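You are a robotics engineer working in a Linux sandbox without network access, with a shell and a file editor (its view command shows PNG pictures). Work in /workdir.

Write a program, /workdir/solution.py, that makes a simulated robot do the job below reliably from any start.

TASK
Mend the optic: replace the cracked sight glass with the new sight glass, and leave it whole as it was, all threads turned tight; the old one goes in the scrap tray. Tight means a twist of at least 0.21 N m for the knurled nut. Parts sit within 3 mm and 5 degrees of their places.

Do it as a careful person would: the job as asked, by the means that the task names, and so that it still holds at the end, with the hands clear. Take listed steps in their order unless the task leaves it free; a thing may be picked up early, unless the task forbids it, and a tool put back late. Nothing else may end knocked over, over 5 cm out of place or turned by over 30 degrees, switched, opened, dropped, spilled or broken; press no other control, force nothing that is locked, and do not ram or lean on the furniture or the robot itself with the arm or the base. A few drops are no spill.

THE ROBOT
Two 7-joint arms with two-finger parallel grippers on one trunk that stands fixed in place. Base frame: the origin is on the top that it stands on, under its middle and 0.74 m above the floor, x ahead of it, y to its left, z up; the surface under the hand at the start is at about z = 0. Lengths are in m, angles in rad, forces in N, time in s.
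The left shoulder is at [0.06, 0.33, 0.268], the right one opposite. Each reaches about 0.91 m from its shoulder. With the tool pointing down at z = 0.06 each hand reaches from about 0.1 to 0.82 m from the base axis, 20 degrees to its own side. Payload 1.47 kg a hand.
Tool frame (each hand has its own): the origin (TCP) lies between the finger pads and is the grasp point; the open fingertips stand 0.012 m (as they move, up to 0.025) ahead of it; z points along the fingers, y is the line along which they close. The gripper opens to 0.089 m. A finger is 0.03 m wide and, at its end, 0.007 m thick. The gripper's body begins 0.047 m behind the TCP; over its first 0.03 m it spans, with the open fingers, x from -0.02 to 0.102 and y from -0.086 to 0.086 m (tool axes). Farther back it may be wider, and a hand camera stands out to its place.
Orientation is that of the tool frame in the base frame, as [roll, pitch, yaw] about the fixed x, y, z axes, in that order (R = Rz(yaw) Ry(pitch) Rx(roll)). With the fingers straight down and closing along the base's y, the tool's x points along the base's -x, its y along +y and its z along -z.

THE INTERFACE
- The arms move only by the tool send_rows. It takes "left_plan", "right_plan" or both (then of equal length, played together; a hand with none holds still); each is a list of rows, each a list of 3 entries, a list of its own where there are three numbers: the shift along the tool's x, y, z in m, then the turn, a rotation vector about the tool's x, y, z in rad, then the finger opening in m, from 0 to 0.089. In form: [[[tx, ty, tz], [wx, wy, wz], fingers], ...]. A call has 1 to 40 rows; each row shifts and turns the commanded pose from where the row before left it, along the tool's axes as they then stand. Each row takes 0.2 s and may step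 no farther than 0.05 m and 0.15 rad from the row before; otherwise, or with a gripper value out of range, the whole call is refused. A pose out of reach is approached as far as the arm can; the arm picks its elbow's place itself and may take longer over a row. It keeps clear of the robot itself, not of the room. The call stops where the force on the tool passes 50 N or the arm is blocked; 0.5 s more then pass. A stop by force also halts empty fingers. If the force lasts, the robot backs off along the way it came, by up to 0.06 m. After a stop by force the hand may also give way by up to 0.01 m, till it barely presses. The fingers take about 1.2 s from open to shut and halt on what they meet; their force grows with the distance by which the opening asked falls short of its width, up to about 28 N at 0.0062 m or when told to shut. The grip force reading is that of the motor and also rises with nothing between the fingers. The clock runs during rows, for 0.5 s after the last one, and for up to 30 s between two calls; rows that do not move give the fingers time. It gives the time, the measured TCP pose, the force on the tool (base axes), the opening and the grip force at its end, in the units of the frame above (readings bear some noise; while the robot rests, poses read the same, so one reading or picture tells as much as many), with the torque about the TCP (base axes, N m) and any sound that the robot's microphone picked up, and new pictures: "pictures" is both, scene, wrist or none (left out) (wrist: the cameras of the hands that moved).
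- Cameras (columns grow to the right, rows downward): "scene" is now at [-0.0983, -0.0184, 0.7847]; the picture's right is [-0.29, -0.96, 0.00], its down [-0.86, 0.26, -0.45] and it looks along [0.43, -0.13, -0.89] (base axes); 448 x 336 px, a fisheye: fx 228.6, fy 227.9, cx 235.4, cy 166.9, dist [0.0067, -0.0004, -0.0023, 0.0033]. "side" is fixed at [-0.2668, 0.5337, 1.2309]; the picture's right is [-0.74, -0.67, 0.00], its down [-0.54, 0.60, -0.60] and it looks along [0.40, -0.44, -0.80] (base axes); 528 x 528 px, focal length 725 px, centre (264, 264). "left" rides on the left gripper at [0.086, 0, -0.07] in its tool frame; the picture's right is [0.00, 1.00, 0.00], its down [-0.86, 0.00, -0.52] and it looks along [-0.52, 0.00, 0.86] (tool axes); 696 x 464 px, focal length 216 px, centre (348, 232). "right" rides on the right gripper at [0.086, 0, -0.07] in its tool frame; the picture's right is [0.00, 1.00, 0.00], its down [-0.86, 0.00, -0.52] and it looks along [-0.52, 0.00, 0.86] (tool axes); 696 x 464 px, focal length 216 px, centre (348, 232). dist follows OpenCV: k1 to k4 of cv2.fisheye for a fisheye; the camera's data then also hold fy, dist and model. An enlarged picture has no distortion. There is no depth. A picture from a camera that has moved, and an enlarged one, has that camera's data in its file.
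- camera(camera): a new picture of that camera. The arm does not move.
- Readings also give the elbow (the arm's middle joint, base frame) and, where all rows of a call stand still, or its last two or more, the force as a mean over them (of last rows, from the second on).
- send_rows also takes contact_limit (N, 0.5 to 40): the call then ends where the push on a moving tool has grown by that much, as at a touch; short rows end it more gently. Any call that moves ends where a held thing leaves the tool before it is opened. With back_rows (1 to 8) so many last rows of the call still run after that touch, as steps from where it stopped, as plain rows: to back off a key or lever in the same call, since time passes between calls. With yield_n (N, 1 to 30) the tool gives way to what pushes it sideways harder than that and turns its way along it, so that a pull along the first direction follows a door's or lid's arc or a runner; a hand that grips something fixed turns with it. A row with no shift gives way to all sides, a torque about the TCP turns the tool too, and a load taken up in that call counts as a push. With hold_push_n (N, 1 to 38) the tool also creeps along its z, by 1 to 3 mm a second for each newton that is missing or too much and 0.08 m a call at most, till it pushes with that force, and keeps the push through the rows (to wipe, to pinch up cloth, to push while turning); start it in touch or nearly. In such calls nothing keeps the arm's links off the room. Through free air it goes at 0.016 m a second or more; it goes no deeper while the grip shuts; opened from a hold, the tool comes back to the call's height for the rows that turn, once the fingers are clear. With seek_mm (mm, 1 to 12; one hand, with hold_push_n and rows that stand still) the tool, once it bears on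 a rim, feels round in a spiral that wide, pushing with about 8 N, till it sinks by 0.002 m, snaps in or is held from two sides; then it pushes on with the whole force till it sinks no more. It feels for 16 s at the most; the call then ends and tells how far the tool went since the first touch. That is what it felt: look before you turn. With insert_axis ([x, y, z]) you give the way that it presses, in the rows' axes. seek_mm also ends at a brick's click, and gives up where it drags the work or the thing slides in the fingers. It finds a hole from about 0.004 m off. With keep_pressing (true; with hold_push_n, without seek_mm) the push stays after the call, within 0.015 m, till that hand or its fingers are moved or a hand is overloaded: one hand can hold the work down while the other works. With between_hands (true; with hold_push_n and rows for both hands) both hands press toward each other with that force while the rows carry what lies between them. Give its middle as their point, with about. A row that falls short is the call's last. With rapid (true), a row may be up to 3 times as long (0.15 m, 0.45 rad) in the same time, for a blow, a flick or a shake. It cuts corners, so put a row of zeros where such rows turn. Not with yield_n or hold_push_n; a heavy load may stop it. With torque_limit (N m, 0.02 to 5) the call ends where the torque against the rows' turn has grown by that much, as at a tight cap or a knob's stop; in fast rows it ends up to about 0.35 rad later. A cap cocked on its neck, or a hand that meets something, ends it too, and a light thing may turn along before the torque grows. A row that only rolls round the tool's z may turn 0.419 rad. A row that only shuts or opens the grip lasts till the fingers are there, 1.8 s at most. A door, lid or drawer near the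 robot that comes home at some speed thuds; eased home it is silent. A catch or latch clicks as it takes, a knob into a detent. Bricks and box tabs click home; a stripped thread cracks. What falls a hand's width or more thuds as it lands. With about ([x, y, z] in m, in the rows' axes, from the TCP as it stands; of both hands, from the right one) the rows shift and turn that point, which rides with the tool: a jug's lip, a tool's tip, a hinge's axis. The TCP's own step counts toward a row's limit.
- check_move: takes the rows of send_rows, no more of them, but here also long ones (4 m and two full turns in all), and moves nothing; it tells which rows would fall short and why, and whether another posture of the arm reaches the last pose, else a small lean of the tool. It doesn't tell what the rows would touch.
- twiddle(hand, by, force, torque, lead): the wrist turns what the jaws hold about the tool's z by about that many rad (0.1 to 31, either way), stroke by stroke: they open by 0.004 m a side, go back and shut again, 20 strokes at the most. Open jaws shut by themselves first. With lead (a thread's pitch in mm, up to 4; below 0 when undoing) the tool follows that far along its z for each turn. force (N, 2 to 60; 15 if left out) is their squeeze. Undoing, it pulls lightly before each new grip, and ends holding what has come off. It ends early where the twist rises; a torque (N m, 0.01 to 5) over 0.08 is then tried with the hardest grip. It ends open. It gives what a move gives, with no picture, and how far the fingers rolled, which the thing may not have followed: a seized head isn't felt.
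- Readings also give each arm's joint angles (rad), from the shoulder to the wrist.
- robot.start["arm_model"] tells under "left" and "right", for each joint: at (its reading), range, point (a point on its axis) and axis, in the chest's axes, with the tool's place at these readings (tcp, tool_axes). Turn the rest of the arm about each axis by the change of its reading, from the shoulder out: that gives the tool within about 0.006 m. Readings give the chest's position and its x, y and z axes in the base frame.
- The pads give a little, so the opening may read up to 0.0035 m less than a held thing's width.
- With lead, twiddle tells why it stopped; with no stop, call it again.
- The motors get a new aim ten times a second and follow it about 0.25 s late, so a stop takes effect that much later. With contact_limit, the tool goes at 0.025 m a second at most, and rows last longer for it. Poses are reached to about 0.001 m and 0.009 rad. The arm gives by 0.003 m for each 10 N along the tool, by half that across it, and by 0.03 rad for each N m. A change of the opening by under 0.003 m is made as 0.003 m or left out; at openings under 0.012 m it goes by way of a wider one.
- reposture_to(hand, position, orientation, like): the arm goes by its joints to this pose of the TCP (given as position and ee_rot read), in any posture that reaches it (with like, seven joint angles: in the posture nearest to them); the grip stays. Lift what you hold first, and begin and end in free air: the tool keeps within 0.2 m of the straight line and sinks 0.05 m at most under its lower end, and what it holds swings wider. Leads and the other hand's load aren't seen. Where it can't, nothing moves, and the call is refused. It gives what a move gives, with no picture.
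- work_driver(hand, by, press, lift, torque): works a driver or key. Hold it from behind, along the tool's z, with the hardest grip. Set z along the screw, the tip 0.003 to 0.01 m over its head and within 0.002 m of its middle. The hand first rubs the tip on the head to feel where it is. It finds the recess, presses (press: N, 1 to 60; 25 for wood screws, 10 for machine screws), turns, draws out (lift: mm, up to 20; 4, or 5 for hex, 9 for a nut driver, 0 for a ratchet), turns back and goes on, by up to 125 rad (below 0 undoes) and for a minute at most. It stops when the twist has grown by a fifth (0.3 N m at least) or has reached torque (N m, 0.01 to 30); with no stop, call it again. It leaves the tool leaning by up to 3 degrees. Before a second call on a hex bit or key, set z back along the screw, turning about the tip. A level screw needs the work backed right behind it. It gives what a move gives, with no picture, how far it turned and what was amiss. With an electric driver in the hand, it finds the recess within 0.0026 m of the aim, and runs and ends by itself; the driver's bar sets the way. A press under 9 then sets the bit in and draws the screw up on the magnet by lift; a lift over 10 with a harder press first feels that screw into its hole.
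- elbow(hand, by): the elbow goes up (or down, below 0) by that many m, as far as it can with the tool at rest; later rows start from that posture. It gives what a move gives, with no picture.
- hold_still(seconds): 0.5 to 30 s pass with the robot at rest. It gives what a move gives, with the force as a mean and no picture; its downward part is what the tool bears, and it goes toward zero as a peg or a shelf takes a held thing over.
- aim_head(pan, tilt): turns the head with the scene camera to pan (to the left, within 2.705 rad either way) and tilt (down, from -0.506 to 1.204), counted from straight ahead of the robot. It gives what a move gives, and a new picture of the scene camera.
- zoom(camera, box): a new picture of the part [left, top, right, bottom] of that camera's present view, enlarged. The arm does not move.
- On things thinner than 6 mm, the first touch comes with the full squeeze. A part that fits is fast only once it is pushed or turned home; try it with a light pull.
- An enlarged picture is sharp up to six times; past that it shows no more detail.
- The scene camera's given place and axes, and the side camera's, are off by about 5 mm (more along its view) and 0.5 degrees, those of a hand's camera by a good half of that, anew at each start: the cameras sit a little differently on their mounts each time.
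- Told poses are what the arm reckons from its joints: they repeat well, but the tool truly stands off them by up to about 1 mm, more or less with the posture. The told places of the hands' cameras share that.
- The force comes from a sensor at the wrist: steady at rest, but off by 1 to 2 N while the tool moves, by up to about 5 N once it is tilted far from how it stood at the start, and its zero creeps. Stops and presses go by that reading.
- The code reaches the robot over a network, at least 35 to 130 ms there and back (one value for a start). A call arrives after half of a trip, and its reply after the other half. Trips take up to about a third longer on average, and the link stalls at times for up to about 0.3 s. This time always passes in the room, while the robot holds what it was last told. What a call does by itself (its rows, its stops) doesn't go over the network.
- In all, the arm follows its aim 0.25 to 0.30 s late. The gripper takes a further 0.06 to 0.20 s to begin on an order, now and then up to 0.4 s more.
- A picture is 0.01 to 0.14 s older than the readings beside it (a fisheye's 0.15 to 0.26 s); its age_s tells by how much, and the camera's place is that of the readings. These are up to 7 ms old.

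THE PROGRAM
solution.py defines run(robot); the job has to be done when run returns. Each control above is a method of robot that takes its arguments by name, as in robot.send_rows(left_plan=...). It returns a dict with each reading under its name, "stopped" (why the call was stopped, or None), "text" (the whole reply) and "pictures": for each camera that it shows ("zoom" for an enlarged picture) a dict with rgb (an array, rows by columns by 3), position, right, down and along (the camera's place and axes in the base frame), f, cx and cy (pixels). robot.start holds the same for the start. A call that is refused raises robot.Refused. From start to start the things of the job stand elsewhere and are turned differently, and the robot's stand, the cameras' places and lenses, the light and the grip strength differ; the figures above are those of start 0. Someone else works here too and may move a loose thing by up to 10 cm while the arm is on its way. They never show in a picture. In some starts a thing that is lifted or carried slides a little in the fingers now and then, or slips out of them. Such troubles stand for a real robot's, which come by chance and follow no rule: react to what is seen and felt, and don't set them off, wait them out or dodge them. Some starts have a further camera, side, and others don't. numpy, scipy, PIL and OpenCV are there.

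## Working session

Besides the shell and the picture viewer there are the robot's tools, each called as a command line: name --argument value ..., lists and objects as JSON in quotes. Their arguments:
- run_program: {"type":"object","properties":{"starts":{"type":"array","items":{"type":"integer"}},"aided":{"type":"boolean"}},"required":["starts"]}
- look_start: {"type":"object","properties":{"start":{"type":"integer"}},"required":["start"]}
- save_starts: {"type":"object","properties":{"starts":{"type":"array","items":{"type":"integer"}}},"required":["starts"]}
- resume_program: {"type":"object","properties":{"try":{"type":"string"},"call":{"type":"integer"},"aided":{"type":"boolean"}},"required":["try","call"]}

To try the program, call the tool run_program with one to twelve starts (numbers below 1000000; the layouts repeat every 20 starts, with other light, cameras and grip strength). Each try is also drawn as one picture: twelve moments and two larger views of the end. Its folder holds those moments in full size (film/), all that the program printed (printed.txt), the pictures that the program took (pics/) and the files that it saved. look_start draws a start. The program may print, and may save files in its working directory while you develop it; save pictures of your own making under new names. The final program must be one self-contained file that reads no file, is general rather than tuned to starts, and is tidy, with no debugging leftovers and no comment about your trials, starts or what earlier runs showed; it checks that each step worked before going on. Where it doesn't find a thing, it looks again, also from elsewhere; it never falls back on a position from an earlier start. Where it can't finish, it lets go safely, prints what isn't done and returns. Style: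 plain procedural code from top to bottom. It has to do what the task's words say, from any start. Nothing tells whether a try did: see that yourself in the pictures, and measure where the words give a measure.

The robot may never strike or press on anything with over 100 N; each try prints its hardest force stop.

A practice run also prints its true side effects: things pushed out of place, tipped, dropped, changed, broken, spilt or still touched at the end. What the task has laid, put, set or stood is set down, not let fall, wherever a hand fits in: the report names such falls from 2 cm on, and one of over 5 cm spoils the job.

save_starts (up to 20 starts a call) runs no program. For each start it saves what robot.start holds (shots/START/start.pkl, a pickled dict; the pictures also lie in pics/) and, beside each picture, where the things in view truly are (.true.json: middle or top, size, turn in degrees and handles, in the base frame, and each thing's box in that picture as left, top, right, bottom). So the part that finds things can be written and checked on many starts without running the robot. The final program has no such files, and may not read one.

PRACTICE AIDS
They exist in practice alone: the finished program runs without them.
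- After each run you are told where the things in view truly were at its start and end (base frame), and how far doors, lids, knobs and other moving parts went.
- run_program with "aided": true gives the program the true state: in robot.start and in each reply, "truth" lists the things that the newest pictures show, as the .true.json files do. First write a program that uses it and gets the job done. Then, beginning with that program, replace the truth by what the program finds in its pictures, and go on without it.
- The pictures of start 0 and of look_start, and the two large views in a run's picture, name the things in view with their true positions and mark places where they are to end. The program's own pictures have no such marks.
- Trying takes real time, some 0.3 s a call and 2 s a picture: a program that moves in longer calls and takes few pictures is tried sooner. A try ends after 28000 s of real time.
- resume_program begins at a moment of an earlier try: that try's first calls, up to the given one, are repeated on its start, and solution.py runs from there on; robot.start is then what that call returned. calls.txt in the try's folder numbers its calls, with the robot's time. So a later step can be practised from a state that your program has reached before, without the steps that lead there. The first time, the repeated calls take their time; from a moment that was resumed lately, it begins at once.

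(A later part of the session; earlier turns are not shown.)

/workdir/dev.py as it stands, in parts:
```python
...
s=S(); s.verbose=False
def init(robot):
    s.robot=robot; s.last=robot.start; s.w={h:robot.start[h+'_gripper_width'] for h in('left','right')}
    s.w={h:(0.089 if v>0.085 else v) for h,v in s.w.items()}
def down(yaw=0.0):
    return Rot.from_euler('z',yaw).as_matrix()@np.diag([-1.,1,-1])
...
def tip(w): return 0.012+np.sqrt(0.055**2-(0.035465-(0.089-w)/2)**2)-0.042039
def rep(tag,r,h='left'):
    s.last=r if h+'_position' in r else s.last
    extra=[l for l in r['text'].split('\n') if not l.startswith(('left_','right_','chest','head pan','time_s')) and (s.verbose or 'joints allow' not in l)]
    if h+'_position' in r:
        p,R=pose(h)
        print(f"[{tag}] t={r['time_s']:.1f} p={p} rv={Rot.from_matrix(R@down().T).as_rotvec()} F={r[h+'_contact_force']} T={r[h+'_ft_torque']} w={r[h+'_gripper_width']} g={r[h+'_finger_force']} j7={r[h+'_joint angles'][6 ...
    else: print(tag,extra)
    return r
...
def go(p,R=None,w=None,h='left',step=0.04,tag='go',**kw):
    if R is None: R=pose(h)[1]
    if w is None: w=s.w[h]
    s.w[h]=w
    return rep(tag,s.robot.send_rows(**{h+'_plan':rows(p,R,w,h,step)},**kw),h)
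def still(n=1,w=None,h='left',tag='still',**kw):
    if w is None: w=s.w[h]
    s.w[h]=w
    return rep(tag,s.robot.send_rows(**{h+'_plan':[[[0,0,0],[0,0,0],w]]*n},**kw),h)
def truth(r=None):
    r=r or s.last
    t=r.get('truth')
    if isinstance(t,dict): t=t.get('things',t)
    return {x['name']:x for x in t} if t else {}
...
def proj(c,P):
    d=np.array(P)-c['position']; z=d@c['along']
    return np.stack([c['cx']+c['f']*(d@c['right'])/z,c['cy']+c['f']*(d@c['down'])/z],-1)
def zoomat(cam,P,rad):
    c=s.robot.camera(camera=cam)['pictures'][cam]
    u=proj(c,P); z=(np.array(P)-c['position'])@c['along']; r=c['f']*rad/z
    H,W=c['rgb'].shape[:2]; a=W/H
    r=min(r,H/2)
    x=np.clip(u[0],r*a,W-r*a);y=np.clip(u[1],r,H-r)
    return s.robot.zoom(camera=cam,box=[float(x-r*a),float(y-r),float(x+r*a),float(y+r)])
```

resume_program --try "006_start15" --call 181 --aided true

```text
start 15: the program ran to its end; ended at 531 s after 61 calls; force stops 0; side effects: optic nut is still touched; picture: runs/007_start15/film.png
truly, at the start (base frame, m): new sight glass middle [0.182, -0.034, 0.019], turned 148.0 degrees; top seal middle [0.305, 0.07, 0.116], turned -90.0 degrees; optic head middle [0.305, 0.07, 0.132], turned -90.0 degrees; knurled nut middle [0.305, 0.07, 0.16], turned -90.0 degrees; cork middle [0.305, 0.07, 0.168], turned -90.0 degrees; cracked sight glass middle [0.305, 0.07, 0.095], turned -90.0 degrees; optic scrap top [0.325, -0.176, 0.004], turned 84.0 degrees; leaflet middle [0.524, 0.199, 0.133], turned -94.0 degrees; scrap tray middle [0.325, -0.176, 0.015], turned 84.0 degrees
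truly, at the end (base frame, m): new sight glass middle [0.305, 0.07, 0.095], turned 147.0 degrees; top seal middle [0.305, 0.07, 0.116], turned -92.0 degrees; optic head middle [0.305, 0.07, 0.132], turned -90.0 degrees; knurled nut middle [0.305, 0.07, 0.16], turned -40.0 degrees; cork middle [0.305, 0.07, 0.168], turned -40.0 degrees; cracked sight glass middle [0.326, -0.176, 0.023], turned -90.0 degrees; optic scrap top [0.325, -0.176, 0.004], turned 84.0 degrees; leaflet middle [0.524, 0.199, 0.133], turned -94.0 degrees; scrap tray middle [0.325, -0.176, 0.015], turned 84.0 degrees
, 0.116, -92.0, 0)]
[roll] t=523.5 p=[0.3059 0.0699 0.1672] rv=[-0.0013 -0.0051  0.1086] F=[-0.8, 1.0, 0.0] T=[0.01, 0.02, 0.09] w=0.03 g=28.1 j7=-1.742 stop= []
      [('knurled nut', 0.16, -27.0, 0), ('optic head', 0.132, -90.0, 0), ('top seal', 0.116, -92.0, 0)]
[roll] t=524.3 p=[0.3059 0.0699 0.1672] rv=[ 0.0008 -0.005   0.0786] F=[-1.4, 1.3, 0.1] T=[-0.06, 0.0, 0.1] w=0.03 g=28.1 j7=-1.768 stop= []
      [('knurled nut', 0.16, -28.0, 0), ('optic head', 0.132, -90.0, 0), ('top seal', 0.116, -92.0, 0)]
[roll] t=525.1 p=[0.3059 0.0699 0.1672] rv=[-0.0003 -0.003   0.0476] F=[-1.2, 0.6, 0.0] T=[-0.11, -0.02, 0.12] w=0.03 g=28.1 j7=-1.796 stop= []
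      [('knurled nut', 0.16, -30.0, 0), ('optic head', 0.132, -90.0, 0), ('top seal', 0.116, -92.0, 0)]
[roll] t=526.0 p=[0.3059 0.0699 0.1672] rv=[-0.0004 -0.005   0.0136] F=[-0.1, -2.1, -1.2] T=[0.19, -0.12, 0.04] w=0.03 g=27.8 j7=-1.824 stop= []
      [('knurled nut', 0.16, -32.0, 0), ('optic head', 0.132, -90.0, 0), ('top seal', 0.116, -92.0, 0)]
[roll] t=526.8 p=[0.3059 0.0699 0.1672] rv=[-0.0004 -0.005  -0.0106] F=[0.0, -2.7, -1.1] T=[0.27, -0.14, 0.03] w=0.03 g=28.4 j7=-1.847 stop= []
      [('knurled nut', 0.16, -33.0, 0), ('optic head', 0.132, -90.0, 0), ('top seal', 0.116, -92.0, 0)]
[roll] t=527.6 p=[0.3059 0.0699 0.1671] rv=[ 0.0003 -0.005  -0.0416] F=[-0.4, -1.9, -1.3] T=[0.3, -0.14, 0.11] w=0.03 g=27.4 j7=-1.874 stop= []
      [('knurled nut', 0.16, -35.0, 0), ('optic head', 0.132, -90.0, 0), ('top seal', 0.116, -92.0, 0)]
[roll] t=528.5 p=[0.3059 0.0699 0.1671] rv=[ 0.0014 -0.0051 -0.0696] F=[-0.3, -0.4, -1.1] T=[0.2, -0.06, 0.15] w=0.03 g=28.4 j7=-1.897 stop= []
      [('knurled nut', 0.16, -36.0, 0), ('optic head', 0.132, -90.0, 0), ('top seal', 0.116, -92.0, 0)]
[roll] t=529.3 p=[0.3059 0.0699 0.1671] rv=[-0.0008 -0.004  -0.1026] F=[-1.0, -0.9, -0.9] T=[-0.03, -0.07, 0.11] w=0.03 g=27.8 j7=-1.927 stop= []
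      [('knurled nut', 0.16, -38.0, 0), ('optic head', 0.132, -90.0, 0), ('top seal', 0.116, -92.0, 0)]
[roll] t=530.1 p=[0.3059 0.0699 0.167 ] rv=[ 0.0014 -0.0031 -0.1326] F=[-0.5, -2.3, -1.3] T=[0.34, -0.14, 0.14] w=0.03 g=27.3 j7=-1.953 stop= []
      [('knurled nut', 0.16, -39.0, 0), ('optic head', 0.132, -90.0, 0), ('top seal', 0.116, -92.0, 0)]
[roll] t=530.9 p=[0.3059 0.0699 0.167 ] rv=[ 0.0013 -0.0041 -0.1576] F=[-0.6, -0.2, -1.1] T=[0.17, -0.04, 0.24] w=0.03 g=28.2 j7=-1.974 stop= []
      [('knurled nut', 0.16, -40.0, 0), ('optic head', 0.132, -90.0, 0), ('top seal', 0.116, -92.0, 0)]
```

```bash
cd /workdir; d=$(ls -d runs/* | tail -1); echo $d; grep -v '^\[still\]' $d/printed.txt | grep -v -E '^(right_|chest|head|left_)' | cut -c1-260; tail -2 $d/calls.txt
```

```text
runs/007_start15
[roll] t=431.0 p=[0.3054 0.0707 0.1733] rv=[-0.0015  0.0008 -0.9996] F=[-0.6, 2.3, 0.2] T=[0.21, -0.14, 0.04] w=0.03 g=27.9 j7=-2.663 stop= []
      [('knurled nut', 0.166, -85.0, 0), ('optic head', 0.132, -90.0, 0), ('top seal', 0.116, -92.0, 0)]
[roll] t=435.7 p=[0.3044 0.0699 0.1725] rv=[ 0.0043 -0.0021 -1.9146] F=[-0.6, -0.6, -1.1] T=[0.1, -0.05, 0.01] w=0.0399 g=0.0 j7=2.159 stop= []
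[roll] t=442.2 p=[0.3059 0.07   0.173 ] rv=[ 0.0007 -0.0064 -1.0336] F=[1.8, -1.7, 1.4] T=[0.14, -0.08, 0.04] w=0.0297 g=28.2 j7=-2.693 stop= []
      [('knurled nut', 0.165, -36.0, 0), ('optic head', 0.132, -90.0, 0), ('top seal', 0.116, -92.0, 0)]
6.37611985206604 
[roll] t=446.8 p=[0.3048 0.0702 0.1718] rv=[ 0.0024 -0.0034 -1.9146] F=[-0.5, -0.7, -1.0] T=[0.09, -0.05, 0.01] w=0.0399 g=0.0 j7=2.157 stop= []
[roll] t=453.6 p=[0.3059 0.07   0.1716] rv=[ 0.0017 -0.0046 -1.0346] F=[2.1, -1.3, 1.7] T=[0.17, -0.01, 0.05] w=0.0287 g=28.1 j7=-2.697 stop= []
      [('knurled nut', 0.164, 15.0, 0), ('optic head', 0.132, -90.0, 0), ('top seal', 0.116, -92.0, 0)]
8.57561993598938 
[roll] t=458.2 p=[0.3042 0.0695 0.1705] rv=[ 0.0024 -0.0035 -1.9216] F=[-0.5, -0.9, -1.0] T=[0.14, -0.05, 0.01] w=0.0403 g=0.1 j7=2.149 stop= []
[roll] t=464.2 p=[0.3062 0.0696 0.1704] rv=[-0.0012 -0.0054 -1.0456] F=[4.0, -2.3, 1.1] T=[0.05, -0.22, 0.03] w=0.0297 g=28.1 j7=-2.709 stop= []
      [('knurled nut', 0.163, 67.0, 0), ('optic head', 0.132, -90.0, 0), ('top seal', 0.116, -92.0, 0)]
4.983394622802734 
[roll] t=469.2 p=[0.3046 0.0698 0.1686] rv=[ 0.002  -0.0008 -1.9116] F=[-0.5, -0.7, -1.1] T=[0.09, -0.05, 0.01] w=0.0396 g=0.0 j7=2.162 stop= []
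[roll] t=475.1 p=[0.3064 0.0698 0.1694] rv=[ 0.0033 -0.0019 -1.0386] F=[1.2, 0.3, 3.6] T=[0.04, -0.18, 0.02] w=0.03 g=27.8 j7=-2.71 stop= []
      [('knurled nut', 0.162, 116.0, 0), ('optic head', 0.132, -90.0, 0), ('top seal', 0.116, -92.0, 0)]
6.503497838973999 
[roll] t=480.1 p=[0.3047 0.0701 0.1677] rv=[ 0.0024 -0.0034 -1.8976] F=[-0.5, -0.8, -1.0] T=[0.12, -0.05, 0.02] w=0.0399 g=0.0 j7=2.168 stop= []
[roll] t=490.4 p=[0.306  0.0699 0.1671] rv=[-0.0003 -0.0082 -1.0126] F=[2.9, -2.5, -1.2] T=[0.19, -0.1, 0.05] w=0.0287 g=28.7 j7=-2.691 stop= []
      [('knurled nut', 0.161, 167.0, 0), ('optic head', 0.132, -90.0, 0), ('top seal', 0.116, -92.0, 0)]
18.152730226516724 
[roll] t=495.0 p=[0.3047 0.0701 0.1677] rv=[-0.0008 -0.0029 -1.8936] F=[-0.4, -0.9, -1.3] T=[0.15, -0.04, 0.02] w=0.0403 g=0.1 j7=2.169 stop= []
[roll] t=508.0 p=[0.3059 0.0699 0.1677] rv=[ 0.0036 -0.0056 -1.0106] F=[3.5, -0.1, -1.0] T=[0.09, -0.1, 0.04] w=0.0297 g=28.0 j7=-2.691 stop= []
      [('knurled nut', 0.161, -141.0, 0), ('optic head', 0.132, -90.0, 0), ('top seal', 0.116, -92.0, 0)]
18.561771392822266 
[roll] t=512.5 p=[0.3047 0.0698 0.1673] rv=[ 0.0025 -0.0034 -1.8926] F=[-0.6, -0.7, -1.1] T=[0.11, -0.06, 0.01] w=0.0396 g=0.1 j7=2.162 stop= []
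[roll] t=521.0 p=[0.3059 0.07   0.1673] rv=[-0.0033 -0.0033  0.1896] F=[0.7, -2.1, -1.1] T=[0.28, -0.07, -0.04] w=0.03 g=27.6 j7=-1.67 stop=stopped in row 30 (left hand): the torque grew by the amount []
      [('knurled nut', 0.16, -22.0, 0), ('optic head', 0.132, -90.0, 0), ('top seal', 0.116, -92.0, 0)]
11.353665113449097 time_s: 521.0
left joints allow a turn about the tool's z of: [1.745, -5.236]
stopped in row 30 (left hand): the torque grew by the amount asked; the commanded pose is now the measured one
[roll] t=521.8 p=[0.3059 0.07   0.1673] rv=[-0.0012 -0.0051  0.1656] F=[0.5, -1.8, -1.1] T=[0.27, -0.03, 0.08] w=0.03 g=28.3 j7=-1.691 stop= []
      [('knurled nut', 0.16, -23.0, 0), ('optic head', 0.132, -90.0, 0), ('top seal', 0.116, -92.0, 0)]
[roll] t=522.6 p=[0.3059 0.0699 0.1673] rv=[-0.0013 -0.0051  0.1356] F=[-0.8, 1.0, 0.2] T=[0.02, -0.01, 0.1] w=0.03 g=28.0 j7=-1.717 stop= []
      [('knurled nut', 0.16, -25.0, 0), ('optic head', 0.132, -90.0, 0), ('top seal', 0.116, -92.0, 0)]
[roll] t=523.5 p=[0.3059 0.0699 0.1672] rv=[-0.0013 -0.0051  0.1086] F=[-0.8, 1.0, 0.0] T=[0.01, 0.02, 0.09] w=0.03 g=28.1 j7=-1.742 stop= []
      [('knurled nut', 0.16, -27.0, 0), ('optic head', 0.132, -90.0, 0), ('top seal', 0.116, -92.0, 0)]
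[roll] t=524.3 p=[0.3059 0.0699 0.1672] rv=[ 0.0008 -0.005   0.0786] F=[-1.4, 1.3, 0.1] T=[-0.06, 0.0, 0.1] w=0.03 g=28.1 j7=-1.768 stop= []
      [('knurled nut', 0.16, -28.0, 0), ('optic head', 0.132, -90.0, 0), ('top seal', 0.116, -92.0, 0)]
[roll] t=525.1 p=[0.3059 0.0699 0.1672] rv=[-0.0003 -0.003   0.0476] F=[-1.2, 0.6, 0.0] T=[-0.11, -0.02, 0.12] w=0.03 g=28.1 j7=-1.796 stop= []
      [('knurled nut', 0.16, -30.0, 0), ('optic head', 0.132, -90.0, 0), ('top seal', 0.116, -92.0, 0)]
[roll] t=526.0 p=[0.3059 0.0699 0.1672] rv=[-0.0004 -0.005   0.0136] F=[-0.1, -2.1, -1.2] T=[0.19, -0.12, 0.04] w=0.03 g=27.8 j7=-1.824 stop= []
      [('knurled nut', 0.16, -32.0, 0), ('optic head', 0.132, -90.0, 0), ('top seal', 0.116, -92.0, 0)]
[roll] t=526.8 p=[0.3059 0.0699 0.1672] rv=[-0.0004 -0.005  -0.0106] F=[0.0, -2.7, -1.1] T=[0.27, -0.14, 0.03] w=0.03 g=28.4 j7=-1.847 stop= []
      [('knurled nut', 0.16, -33.0, 0), ('optic head', 0.132, -90.0, 0), ('top seal', 0.116, -92.0, 0)]
[roll] t=527.6 p=[0.3059 0.0699 0.1671] rv=[ 0.0003 -0.005  -0.0416] F=[-0.4, -1.9, -1.3] T=[0.3, -0.14, 0.11] w=0.03 g=27.4 j7=-1.874 stop= []
      [('knurled nut', 0.16, -35.0, 0), ('optic head', 0.132, -90.0, 0), ('top seal', 0.116, -92.0, 0)]
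[roll] t=528.5 p=[0.3059 0.0699 0.1671] rv=[ 0.0014 -0.0051 -0.0696] F=[-0.3, -0.4, -1.1] T=[0.2, -0.06, 0.15] w=0.03 g=28.4 j7=-1.897 stop= []
      [('knurled nut', 0.16, -36.0, 0), ('optic head', 0.132, -90.0, 0), ('top seal', 0.116, -92.0, 0)]
[roll] t=529.3 p=[0.3059 0.0699 0.1671] rv=[-0.0008 -0.004  -0.1026] F=[-1.0, -0.9, -0.9] T=[-0.03, -0.07, 0.11] w=0.03 g=27.8 j7=-1.927 stop= []
      [('knurled nut', 0.16, -38.0, 0), ('optic head', 0.132, -90.0, 0), ('top seal', 0.116, -92.0, 0)]
[roll] t=530.1 p=[0.3059 0.0699 0.167 ] rv=[ 0.0014 -0.0031 -0.1326] F=[-0.5, -2.3, -1.3] T=[0.34, -0.14, 0.14] w=0.03 g=27.3 j7=-1.953 stop= []
      [('knurled nut', 0.16, -39.0, 0), ('optic head', 0.132, -90.0, 0), ('top seal', 0.116, -92.0, 0)]
[roll] t=530.9 p=[0.3059 0.0699 0.167 ] rv=[ 0.0013 -0.0041 -0.1576] F=[-0.6, -0.2, -1.1] T=[0.17, -0.04, 0.24] w=0.03 g=28.2 j7=-1.974 stop= []
      [('knurled nut', 0.16, -40.0, 0), ('optic head', 0.132, -90.0, 0), ('top seal', 0.116, -92.0, 0)]
241 530.9 s send_rows
242 531.0 s camera
```

```bash
cd /workdir; cat > solution.py <<'EOF'
import sys,time; sys.path.insert(0,'/workdir')
from dev import *
def run(robot):
    init(robot); w=0.018
    for k in range(18):
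        r=robot.send_rows(left_plan=[[[0,0,0],[0,0,0.06],w]])
        T=[r['left_ft_torque'][2]]
        for i in range(3):
            r=robot.hold_still(seconds=0.5); T.append(r['left_ft_torque'][2])
        t=truth(robot.camera(camera='side'))
        print(k,r['left_ee_rot'][2],T,r['left_contact_force'],[(t[n]['yaw'],t[n]['centre'][2]) for n in('knurled nut','optic head','top seal')],[l for l in r['text'].split('\n') if 'sound' in l or 'heard' in l])
    print(r['text'])
EOF
```

```text
(no output)
```

resume_program --try "007_start15" --call 241 --aided true

```text
start 15: the program ran to its end; ended at 603 s after 90 calls; force stops 0; side effects: optic nut is still touched; picture: runs/008_start15/film.png
truly, at the start (base frame, m): new sight glass middle [0.182, -0.034, 0.019], turned 148.0 degrees; top seal middle [0.305, 0.07, 0.116], turned -90.0 degrees; optic head middle [0.305, 0.07, 0.132], turned -90.0 degrees; knurled nut middle [0.305, 0.07, 0.16], turned -90.0 degrees; cork middle [0.305, 0.07, 0.168], turned -90.0 degrees; cracked sight glass middle [0.305, 0.07, 0.095], turned -90.0 degrees; optic scrap top [0.325, -0.176, 0.004], turned 84.0 degrees; leaflet middle [0.524, 0.199, 0.133], turned -94.0 degrees; scrap tray middle [0.325, -0.176, 0.015], turned 84.0 degrees
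truly, at the end (base frame, m): new sight glass middle [0.305, 0.07, 0.095], turned 147.0 degrees; top seal middle [0.305, 0.07, 0.116], turned -92.0 degrees; optic head middle [0.305, 0.07, 0.132], turned -90.0 degrees; knurled nut middle [0.305, 0.07, 0.16], turned -53.0 degrees; cork middle [0.305, 0.07, 0.168], turned -53.0 degrees; cracked sight glass middle [0.326, -0.176, 0.023], turned -90.0 degrees; optic scrap top [0.325, -0.176, 0.004], turned 84.0 degrees; leaflet middle [0.524, 0.199, 0.133], turned -94.0 degrees; scrap tray middle [0.325, -0.176, 0.015], turned 84.0 degrees
]
2 2.791 [0.16, -0.01, -0.1, -0.12] [-0.4, -1.8, -1.2] [(-42.0, 0.16), (-90.0, 0.132), (-92.0, 0.116)] []
3 2.735 [0.08, -0.12, -0.13, 0.01] [-0.5, 1.0, 0.3] [(-41.0, 0.16), (-90.0, 0.132), (-92.0, 0.116)] []
4 2.674 [0.3, 0.16, 0.18, 0.04] [-0.3, -0.7, -1.3] [(-42.0, 0.16), (-90.0, 0.132), (-92.0, 0.116)] []
5 2.616 [0.32, 0.06, 0.0, -0.02] [-0.6, -1.3, -1.4] [(-44.0, 0.16), (-90.0, 0.132), (-92.0, 0.116)] []
6 2.557 [0.42, 0.37, 0.16, -0.01] [-0.5, -2.1, -1.4] [(-47.0, 0.16), (-90.0, 0.132), (-92.0, 0.116)] []
7 2.498 [0.39, 0.37, 0.25, 0.08] [-0.7, -1.2, -0.6] [(-50.0, 0.16), (-90.0, 0.132), (-92.0, 0.116)] []
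8 2.442 [0.52, 0.37, 0.21, 0.23] [-0.8, -0.7, -1.4] [(-52.0, 0.16), (-90.0, 0.132), (-92.0, 0.116)] []
9 2.381 [0.38, 0.26, 0.2, 0.22] [-0.4, -0.7, -1.4] [(-52.0, 0.16), (-90.0, 0.132), (-92.0, 0.116)] []
10 2.318 [0.36, 0.25, 0.13, 0.11] [-0.5, -0.2, -1.0] [(-53.0, 0.16), (-90.0, 0.132), (-92.0, 0.116)] []
11 2.26 [0.28, 0.17, 0.14, 0.02] [-0.5, -1.1, -1.3] [(-53.0, 0.16), (-90.0, 0.132), (-92.0, 0.116)] []
12 2.201 [0.26, 0.23, 0.1, 0.05] [-0.4, -1.2, -0.9] [(-53.0, 0.16), (-90.0, 0.132), (-92.0, 0.116)] []
13 2.138 [0.18, 0.17, 0.18, 0.0] [-0.7, -0.9, -1.2] [(-53.0, 0.16), (-90.0, 0.132), (-92.0, 0.116)] []
14 2.077 [0.09, 0.1, 0.0, -0.01] [-1.4, 0.3, -1.1] [(-53.0, 0.16), (-90.0, 0.132), (-92.0, 0.116)] []
15 2.014 [0.09, 0.04, -0.08, -0.08] [-0.2, -1.4, -1.3] [(-53.0, 0.16), (-90.0, 0.132), (-92.0, 0.116)] []
16 1.959 [0.31, 0.26, 0.15, 0.08] [-0.5, -1.3, -1.3] [(-53.0, 0.16), (-90.0, 0.132), (-92.0, 0.116)] []
17 1.897 [0.49, 0.19, 0.26, 0.27] [-0.3, -0.4, -1.4] [(-53.0, 0.16), (-90.0, 0.132), (-92.0, 0.116)] []
time_s: 602.9
left_position: [0.3059, 0.07, 0.1668]
left_ee_rot: [3.135, 0.003, 1.897]
left_contact_force: [-0.3, -0.4, -1.4]
left_mean force: [-0.7, 0.19, -1.09]
left_ft_torque: [0.06, 0.17, 0.27]
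left_gripper_width: 0.029
left_finger_force: 27.5
left_joint angles: [2.131, -0.86, -1.162, 2.471, -0.834, 1.237, -2.897]
left_elbow: [0.2121, 0.4809, 0.4751]
right_position: [0.2496, -0.5489, 0.4208]
right_ee_rot: [-3.141, 0.0, 3.142]
right_contact_force: [0.0, -0.1, 0.2]
right_mean force: [-0.04, -0.11, 0.15]
right_ft_torque: [0.02, -0.01, -0.02]
right_gripper_width: 0.0888
right_finger_force: 0.0
right_joint angles: [1.087, -1.29, -0.565, 1.876, -0.792, 2.332, -2.84]
right_elbow: [-0.0402, -0.581, 0.392]
chest position: [-0.0001, 0.0, 0.268]
chest axes: [[1.0, 0.0, 0.0], [0.0, 1.0, 0.0], [0.0, 0.0, 1.0]]
head pan, tilt: [-0.38, 0.744]
```

```bash
cd /workdir; d=$(ls -d runs/* | tail -1); echo $d; head -19 $d/printed.txt | cut -c1-260; tail -2 $d/calls.txt
```

```text
runs/008_start15
0 2.913 [0.22, 0.16, 0.05, -0.03] [0.0, -0.5, -1.3] [(-41.0, 0.16), (-90.0, 0.132), (-92.0, 0.116)] []
1 2.857 [0.17, 0.01, -0.07, -0.08] [-0.7, -1.5, -1.2] [(-42.0, 0.16), (-90.0, 0.132), (-92.0, 0.116)] []
2 2.791 [0.16, -0.01, -0.1, -0.12] [-0.4, -1.8, -1.2] [(-42.0, 0.16), (-90.0, 0.132), (-92.0, 0.116)] []
3 2.735 [0.08, -0.12, -0.13, 0.01] [-0.5, 1.0, 0.3] [(-41.0, 0.16), (-90.0, 0.132), (-92.0, 0.116)] []
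4 2.674 [0.3, 0.16, 0.18, 0.04] [-0.3, -0.7, -1.3] [(-42.0, 0.16), (-90.0, 0.132), (-92.0, 0.116)] []
5 2.616 [0.32, 0.06, 0.0, -0.02] [-0.6, -1.3, -1.4] [(-44.0, 0.16), (-90.0, 0.132), (-92.0, 0.116)] []
6 2.557 [0.42, 0.37, 0.16, -0.01] [-0.5, -2.1, -1.4] [(-47.0, 0.16), (-90.0, 0.132), (-92.0, 0.116)] []
7 2.498 [0.39, 0.37, 0.25, 0.08] [-0.7, -1.2, -0.6] [(-50.0, 0.16), (-90.0, 0.132), (-92.0, 0.116)] []
8 2.442 [0.52, 0.37, 0.21, 0.23] [-0.8, -0.7, -1.4] [(-52.0, 0.16), (-90.0, 0.132), (-92.0, 0.116)] []
9 2.381 [0.38, 0.26, 0.2, 0.22] [-0.4, -0.7, -1.4] [(-52.0, 0.16), (-90.0, 0.132), (-92.0, 0.116)] []
10 2.318 [0.36, 0.25, 0.13, 0.11] [-0.5, -0.2, -1.0] [(-53.0, 0.16), (-90.0, 0.132), (-92.0, 0.116)] []
11 2.26 [0.28, 0.17, 0.14, 0.02] [-0.5, -1.1, -1.3] [(-53.0, 0.16), (-90.0, 0.132), (-92.0, 0.116)] []
12 2.201 [0.26, 0.23, 0.1, 0.05] [-0.4, -1.2, -0.9] [(-53.0, 0.16), (-90.0, 0.132), (-92.0, 0.116)] []
13 2.138 [0.18, 0.17, 0.18, 0.0] [-0.7, -0.9, -1.2] [(-53.0, 0.16), (-90.0, 0.132), (-92.0, 0.116)] []
14 2.077 [0.09, 0.1, 0.0, -0.01] [-1.4, 0.3, -1.1] [(-53.0, 0.16), (-90.0, 0.132), (-92.0, 0.116)] []
15 2.014 [0.09, 0.04, -0.08, -0.08] [-0.2, -1.4, -1.3] [(-53.0, 0.16), (-90.0, 0.132), (-92.0, 0.116)] []
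16 1.959 [0.31, 0.26, 0.15, 0.08] [-0.5, -1.3, -1.3] [(-53.0, 0.16), (-90.0, 0.132), (-92.0, 0.116)] []
17 1.897 [0.49, 0.19, 0.26, 0.27] [-0.3, -0.4, -1.4] [(-53.0, 0.16), (-90.0, 0.132), (-92.0, 0.116)] []
time_s: 602.9
330 602.9 s hold_still
331 602.9 s camera
```

```bash
cd /workdir
cat > solution.py <<'EOF'
import sys,time,pickle; sys.path.insert(0,'/workdir')
from dev import *
def run(robot):
    init(robot)
    A=np.array(truth(robot.start)['cork']['centre'][:2])
    D=[]
    def keep(tag,z): D.append((tag,dict(s.last,pictures=None),z['pictures']['zoom']))
    go([0.28,-0.45,0.42],down(),h='right')
    go([*A,0.30],down())
    for zt,yaw,dx,dy in((0.28,0,0,0),(0.21,0,0,0),(0.21,1.5,0,0),(0.21,3.0,0,0),(0.28,3.0,0,0),(0.28,1.5,0,0),(0.28,0,0.03,0.04),(0.28,0,-0.03,-0.04),(0.21,-0.6,0,0),(0.21,0,0,0)):
        go([A[0]+dx,A[1]+dy,zt],down(yaw)); keep('cork',zoomat('left',[*A,0.165],0.03))
    for by in(-0.06,0.12,-0.06):
        rep('elbow',robot.elbow(hand='left',by=by)); print(s.last['left_joint angles']); keep('cork',zoomat('left',[*A,0.165],0.03))
    P=np.array([0.33,0.0,0.27])
    go([*A,0.3],down()); go(P,down(),w=0.06)
    # right camera looks along +y at the left hand
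    al=np.array([0,1.,0]); dn=np.array([0,0,-1.]); rt=np.cross(dn,al)
    Rc=np.array([rt,dn,al]).T; Tc=np.array([[0,1,0],[-0.857,0,-0.516],[-0.516,0,0.857]]).T
    R=Rc@Tc.T
    go(np.array([0.33,-0.42,0.37])-R@np.array([0.086,0,-0.07]),R,h='right')
    still(1)
    for yaw,w in((0,0.06),(1.5708,0.06),(1.5708,0.089),(1.5708,0.03)):
        go(P,down(yaw),w=w); still(3); keep('hand',zoomat('right',P+[0,0,0.1],0.17))
    pickle.dump(D,open('data.pkl','wb'))
EOF
```

```text
(no output)
```

run_program --starts '[8]' --aided true

```text
start 8: the program ran to its end; ended at 49 s after 61 calls; force stops 0; side effects: none; picture: runs/009_start8/film.png
truly, at the start (base frame, m): new sight glass middle [0.348, 0.171, 0.019], turned -169.0 degrees; top seal middle [0.255, 0.17, 0.116], turned -90.0 degrees; optic head middle [0.255, 0.17, 0.132], turned -90.0 degrees; knurled nut middle [0.255, 0.17, 0.16], turned -90.0 degrees; cork middle [0.255, 0.17, 0.168], turned -90.0 degrees; cracked sight glass middle [0.255, 0.17, 0.095], turned -90.0 degrees; optic scrap top [0.202, 0.0, 0.004], turned -80.0 degrees; leaflet middle [0.513, 0.276, 0.133], turned -98.0 degrees; scrap tray middle [0.202, 0.0, 0.015], turned -80.0 degrees
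truly, at the end (base frame, m): new sight glass middle [0.348, 0.171, 0.019], turned -169.0 degrees; top seal middle [0.255, 0.17, 0.116], turned -90.0 degrees; optic head middle [0.255, 0.17, 0.132], turned -90.0 degrees; knurled nut middle [0.255, 0.17, 0.16], turned -90.0 degrees; cork middle [0.255, 0.17, 0.168], turned -90.0 degrees; cracked sight glass middle [0.255, 0.17, 0.095], turned -90.0 degrees; optic scrap top [0.202, 0.0, 0.004], turned -80.0 degrees; scrap tray middle [0.202, 0.0, 0.015], turned -80.0 degrees; leaflet middle [0.513, 0.276, 0.133], turned -98.0 degrees
.6 p=[0.2557 0.17   0.2104] rv=[ 0.0016 -0.002   0.0066] F=[-0.1, 0.4, -0.4] T=[-0.06, 0.0, 0.0] w=0.0887 g=0.1 j7=-2.037 stop= []
[elbow] t=26.9 p=[0.2557 0.1698 0.2106] rv=[-0.0016 -0.004   0.0036] F=[0.0, -0.3, -0.2] T=[0.04, -0.01, 0.0] w=0.0887 g=0.2 j7=-1.775 stop= []
[1.672, -1.131, -0.754, 2.683, -0.674, 1.48, -1.775]
[elbow] t=28.4 p=[0.2553 0.1701 0.2107] rv=[ 0.0016 -0.004   0.0036] F=[0.1, 0.1, -0.1] T=[-0.02, 0.01, -0.01] w=0.0887 g=0.0 j7=-2.217 stop= ['left hand out of reach, approached as far as the arm can: row 1']
[1.049, -0.827, -0.309, 2.731, -0.244, 1.223, -2.217]
[elbow] t=29.8 p=[0.2555 0.1699 0.2107] rv=[-0.0016 -0.004   0.0036] F=[0.1, -0.2, 0.1] T=[0.03, 0.02, 0.0] w=0.0887 g=0.1 j7=-1.854 stop= []
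[1.569, -1.054, -0.695, 2.695, -0.602, 1.412, -1.854]
[go] t=31.1 p=[0.2553 0.1704 0.2997] rv=[ 0.0006 -0.006   0.0036] F=[0.1, -0.2, -0.4] T=[0.03, 0.02, 0.0] w=0.0887 g=0.1 j7=-1.873 stop= []
[go] t=32.8 p=[ 0.3295 -0.0001  0.2704] rv=[ 0.0036  0.005  -0.0036] F=[-0.3, 0.3, 0.3] T=[-0.05, -0.03, -0.01] w=0.06 g=0.0 j7=-2.004 stop= []
[go] t=36.9 p=[ 0.3295 -0.3152  0.333 ] rv=[ 1.5964  1.5975 -0.9025] F=[0.8, -0.5, -0.4] T=[-0.01, -0.15, 0.02] w=0.0887 g=0.0 j7=-2.278 stop= []
[still] t=37.7 p=[ 0.3293 -0.0005  0.2699] rv=[ 0.0004  0.004  -0.0036] F=[-0.2, 0.4, 0.2] T=[-0.06, -0.02, 0.0] w=0.06 g=0.1 j7=-2.002 stop= []
[go] t=38.5 p=[0.3295 0.0004 0.2697] rv=[ 0.0004  0.004  -0.0056] F=[0.0, 0.0, 0.0] T=[0.0, -0.01, -0.01] w=0.06 g=0.0 j7=-2.002 stop= []
[still] t=39.7 p=[0.3295 0.0004 0.2697] rv=[ 0.0004  0.004  -0.0036] F=[0.0, 0.0, 0.1] T=[0.0, 0.0, 0.0] w=0.06 g=0.1 j7=-2.002 stop= []
[go] t=42.8 p=[ 0.3302 -0.0003  0.2697] rv=[-0.0019  0.0012  1.5746] F=[-0.2, 0.3, -0.2] T=[-0.04, -0.03, -0.01] w=0.06 g=0.1 j7=-0.538 stop= []
[still] t=44.0 p=[ 0.3303 -0.0002  0.2697] rv=[-0.002   0.0011  1.5706] F=[-0.2, -0.1, 0.0] T=[0.0, -0.03, -0.01] w=0.06 g=0.2 j7=-0.539 stop= []
[go] t=45.5 p=[ 0.3303 -0.0002  0.2697] rv=[-0.002   0.0011  1.5706] F=[-0.1, 0.0, 0.0] T=[-0.01, -0.02, 0.0] w=0.0887 g=0.1 j7=-0.539 stop= []
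[still] t=46.6 p=[ 0.3303 -0.0002  0.2697] rv=[-0.002   0.0011  1.5706] F=[0.1, -0.2, -0.1] T=[0.04, 0.01, 0.0] w=0.0887 g=0.0 j7=-0.539 stop= []
[go] t=48.1 p=[0.3297 0.0002 0.2701] rv=[-0.002   0.0011  1.5756] F=[0.4, -0.2, 0.2] T=[0.02, 0.07, 0.0] w=0.0296 g=0.1 j7=-0.534 stop= []
[still] t=49.3 p=[0.3297 0.0002 0.2701] rv=[-0.002   0.0011  1.5756] F=[0.5, -0.1, 0.1] T=[0.02, 0.07, 0.0] w=0.0296 g=0.1 j7=-0.534 stop= []
```

```bash
cd /workdir; d=$(ls -d runs/* | tail -1); echo $d; cut -c1-250 $d/printed.txt | sed 's/F=.*g=[0-9.]*//'
cat > grid.py <<'EOF'
import pickle,sys,cv2,numpy as np
from dev import *
D=pickle.load(open(sys.argv[1]+'/data.pkl','rb'))
out=[]
for tag,r,c in D:
    if tag!='hand': continue
    P=np.array(r['left_position'])
    xs=np.arange(-0.15,0.15,0.0005); zs=np.arange(0.26,-0.04,-0.0005)
    X,Z=np.meshgrid(xs,zs); W=P+np.stack([X,0*X,Z],-1)
    u=proj(c,W).astype(np.float32)
    im=cv2.remap(c['rgb'],u[...,0],u[...,1],cv2.INTER_LINEAR)
    im=(255*(im/255.)**0.6).astype(np.uint8)
    for k in range(-14,15,2):
        x=int((k/100+0.15)/0.0005); cv2.line(im,(x,0),(x,600),(0,255,0) if k else (255,0,0),1); cv2.putText(im,str(k),(x+1,595),0,0.4,(255,255,0))
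    for k in range(-2,26,2):
        y=int((0.26-k/100)/0.0005); cv2.line(im,(0,y),(600,y),(0,255,0) if k else (255,0,0),1); cv2.putText(im,str(k),(0,y-2),0,0.4,(255,255,0))
    out.append(im)
cv2.imwrite('v/a.png',np.hstack(out[:3])[...,::-1])
EOF
python3 grid.py $d
```

```text
runs/009_start8
[go] t=4.0 p=[ 0.281  -0.4496  0.4207] rv=[-0.0016  0.     -0.0006]  j7=-2.794 stop= []
[go] t=6.0 p=[0.254  0.1694 0.2997] rv=[0.0036 0.     0.0016]  j7=-2.094 stop= []
[go] t=6.8 p=[0.2558 0.1701 0.2806] rv=[0.0016 0.     0.0016]  j7=-2.096 stop= []
[go] t=7.9 p=[0.2543 0.1701 0.2096] rv=[-0.0056  0.005  -0.0086]  j7=-2.103 stop= []
[go] t=10.9 p=[0.2559 0.1693 0.2095] rv=[-0.003  -0.0058  1.5056]  j7=-0.833 stop= []
[go] t=13.8 p=[0.2546 0.17   0.2095] rv=[0.0002 0.0024 3.0026]  j7=0.431 stop= []
[go] t=14.9 p=[0.2553 0.1712 0.2802] rv=[0.0004 0.0054 3.0026]  j7=0.426 stop= []
[go] t=17.8 p=[0.2553 0.1692 0.2804] rv=[ 0.001  -0.0021  1.4906]  j7=-0.831 stop= []
[go] t=20.9 p=[0.2846 0.21   0.2802] rv=[-0.0016  0.002   0.0056]  j7=-2.15 stop= []
[go] t=22.2 p=[0.2245 0.1296 0.2796] rv=[ 0.0036 -0.003  -0.0016]  j7=-1.944 stop= []
[go] t=23.9 p=[0.2545 0.17   0.2101] rv=[-0.0029  0.003  -0.6056]  j7=-2.546 stop= []
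[go] t=25.6 p=[0.2557 0.17   0.2104] rv=[ 0.0016 -0.002   0.0066]  j7=-2.037 stop= []
[elbow] t=26.9 p=[0.2557 0.1698 0.2106] rv=[-0.0016 -0.004   0.0036]  j7=-1.775 stop= []
[1.672, -1.131, -0.754, 2.683, -0.674, 1.48, -1.775]
[elbow] t=28.4 p=[0.2553 0.1701 0.2107] rv=[ 0.0016 -0.004   0.0036]  j7=-2.217 stop= ['left hand out of reach, approached as far as the arm can: row 1']
[1.049, -0.827, -0.309, 2.731, -0.244, 1.223, -2.217]
[elbow] t=29.8 p=[0.2555 0.1699 0.2107] rv=[-0.0016 -0.004   0.0036]  j7=-1.854 stop= []
[1.569, -1.054, -0.695, 2.695, -0.602, 1.412, -1.854]
[go] t=31.1 p=[0.2553 0.1704 0.2997] rv=[ 0.0006 -0.006   0.0036]  j7=-1.873 stop= []
[go] t=32.8 p=[ 0.3295 -0.0001  0.2704] rv=[ 0.0036  0.005  -0.0036]  j7=-2.004 stop= []
[go] t=36.9 p=[ 0.3295 -0.3152  0.333 ] rv=[ 1.5964  1.5975 -0.9025]  j7=-2.278 stop= []
[still] t=37.7 p=[ 0.3293 -0.0005  0.2699] rv=[ 0.0004  0.004  -0.0036]  j7=-2.002 stop= []
[go] t=38.5 p=[0.3295 0.0004 0.2697] rv=[ 0.0004  0.004  -0.0056]  j7=-2.002 stop= []
[still] t=39.7 p=[0.3295 0.0004 0.2697] rv=[ 0.0004  0.004  -0.0036]  j7=-2.002 stop= []
[go] t=42.8 p=[ 0.3302 -0.0003  0.2697] rv=[-0.0019  0.0012  1.5746]  j7=-0.538 stop= []
[still] t=44.0 p=[ 0.3303 -0.0002  0.2697] rv=[-0.002   0.0011  1.5706]  j7=-0.539 stop= []
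[go] t=45.5 p=[ 0.3303 -0.0002  0.2697] rv=[-0.002   0.0011  1.5706]  j7=-0.539 stop= []
[still] t=46.6 p=[ 0.3303 -0.0002  0.2697] rv=[-0.002   0.0011  1.5706]  j7=-0.539 stop= []
[go] t=48.1 p=[0.3297 0.0002 0.2701] rv=[-0.002   0.0011  1.5756]  j7=-0.534 stop= []
[still] t=49.3 p=[0.3297 0.0002 0.2701] rv=[-0.002   0.0011  1.5756]  j7=-0.534 stop= []
```

View /workdir/v/a.png

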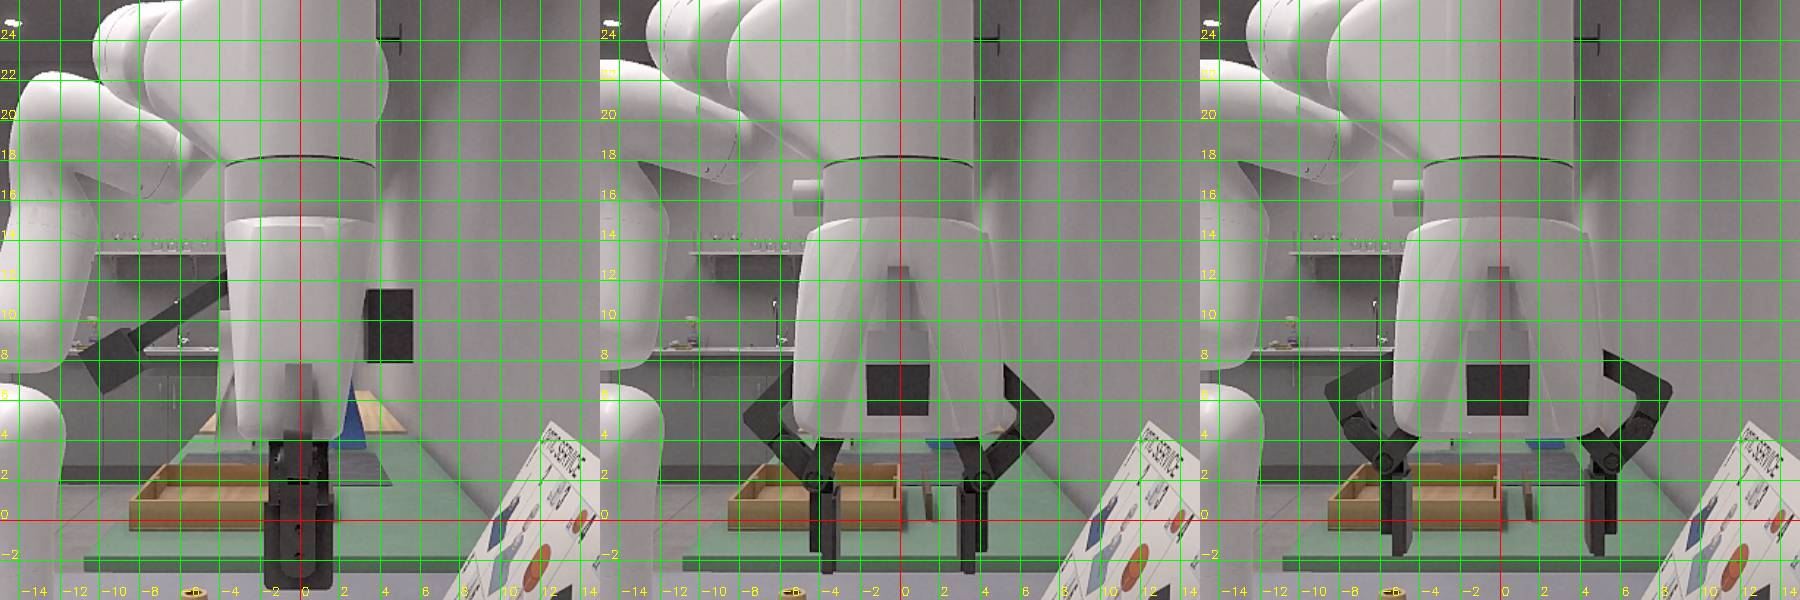

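```bash
cd /workdir
python3 - <<'EOF'
import pickle,cv2,numpy as np
D=pickle.load(open('runs/009_start8/data.pkl','rb'))
ims=[cv2.resize(c['rgb'],None,fx=0.6,fy=0.6,interpolation=cv2.INTER_AREA) for t,r,c in D if t=='cork'][:8]
print([c['f'] for t,r,c in D])
cv2.imwrite('v/a.png',np.vstack([np.hstack(ims[:4]),np.hstack(ims[4:8])])[...,::-1])
cv2.imwrite('v/b.png',D[1][2]['rgb'][...,::-1])
for t,r,c in D[:4]:
    from scipy.spatial.transform import Rotation as Rot
    R=Rot.from_euler('xyz',r['left_ee_rot']).as_matrix()
    print(R.T@(c['position']-r['left_position']), R.T@c['along'],R.T@c['right'])
EOF
```

```text
[1570.8, 1107.4, 1103.8, 1098.9, 1567.5, 1569.2, 1456.5, 1688.2, 1108.7, 1106.2, 1106.6, 1110.7, 1107.4, 572.3, 572.3, 572.3, 572.3]
[ 0.08669973  0.00034973 -0.07009953] [-0.51730094 -0.00118703  0.85589919] [9.07343913e-04 1.00000113e+00 1.79265698e-03]
[ 8.66570449e-02  6.82277300e-05 -6.97690614e-02] [-0.51914954 -0.00109598  0.85473444] [0.00185141 0.99995037 0.00251705]
[ 0.08609428  0.00039096 -0.07007561] [-5.15786382e-01  2.00622779e-04  8.56745562e-01] [7.69098767e-04 9.99992388e-01 2.05894756e-04]
[ 0.08597161 -0.00030429 -0.06990057] [-0.51706168  0.00170681  0.8559038 ] [ 0.00135987  0.99995931 -0.00120741]
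```

View /workdir/v/a.png

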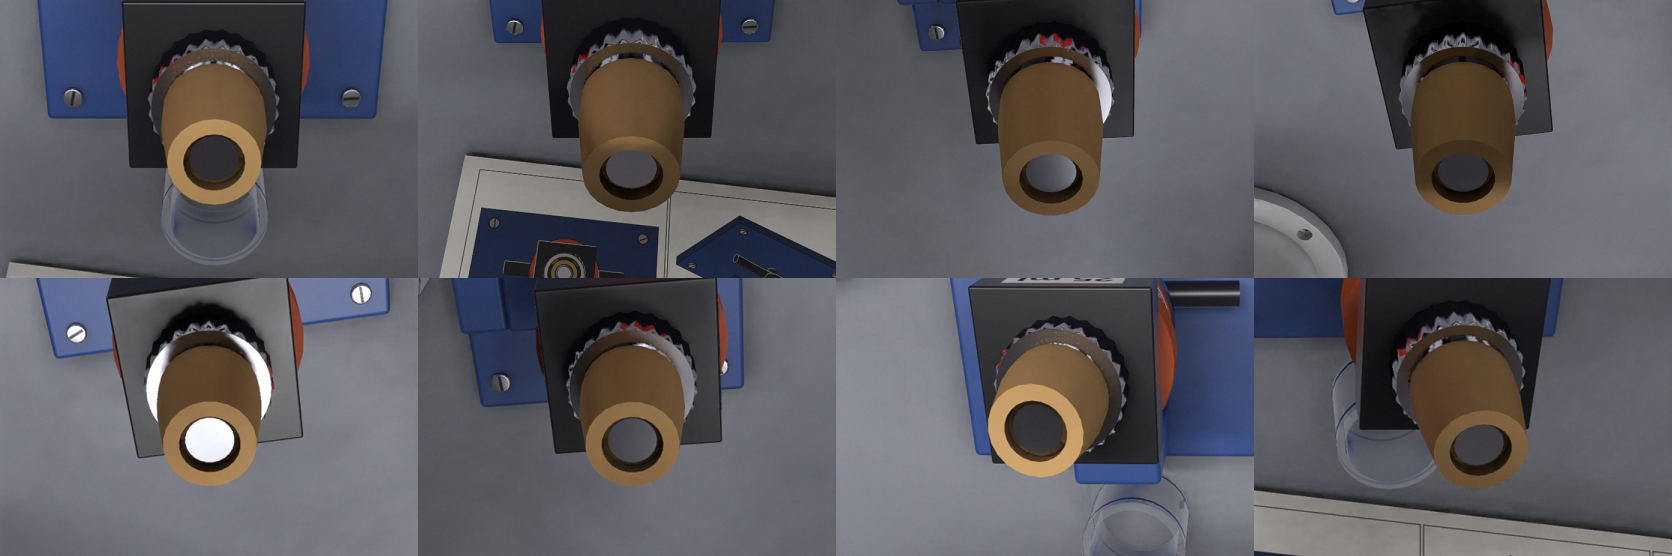

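```bash
cd /workdir; cat > solution.py <<'EOF'
import sys,time,pickle; sys.path.insert(0,'/workdir')
from dev import *
def run(robot):
    init(robot)
    T=truth(robot.start)
    A=np.array(T['cork']['centre'][:2]); G=np.array(T['new sight glass']['centre'])
    D=[]
    def keep(tag,z,k='zoom'): D.append((tag,{a:b for a,b in s.last.items() if a!='pictures'},z['pictures'][k]))
    go([0.2,-0.62,0.42],down(0.5),h='right')
    for i,P in enumerate(([0.23,0.22,0.40],[0.25,-0.04,0.40])):
        go(P,down()); still(1)
        r=robot.camera(camera='left'); keep('wide%d'%i,r,'left'); T.update(truth(r))
        for box in ([108,0,348,160],[348,0,588,160],[108,140,348,300],[348,140,588,300]):
            keep('tile%d'%i,robot.zoom(camera='left',box=box))
        keep('glass%d'%i,zoomat('left',G,0.08))
    pickle.dump((T,D),open('data.pkl','wb'))
EOF
```

```text
(no output)
```

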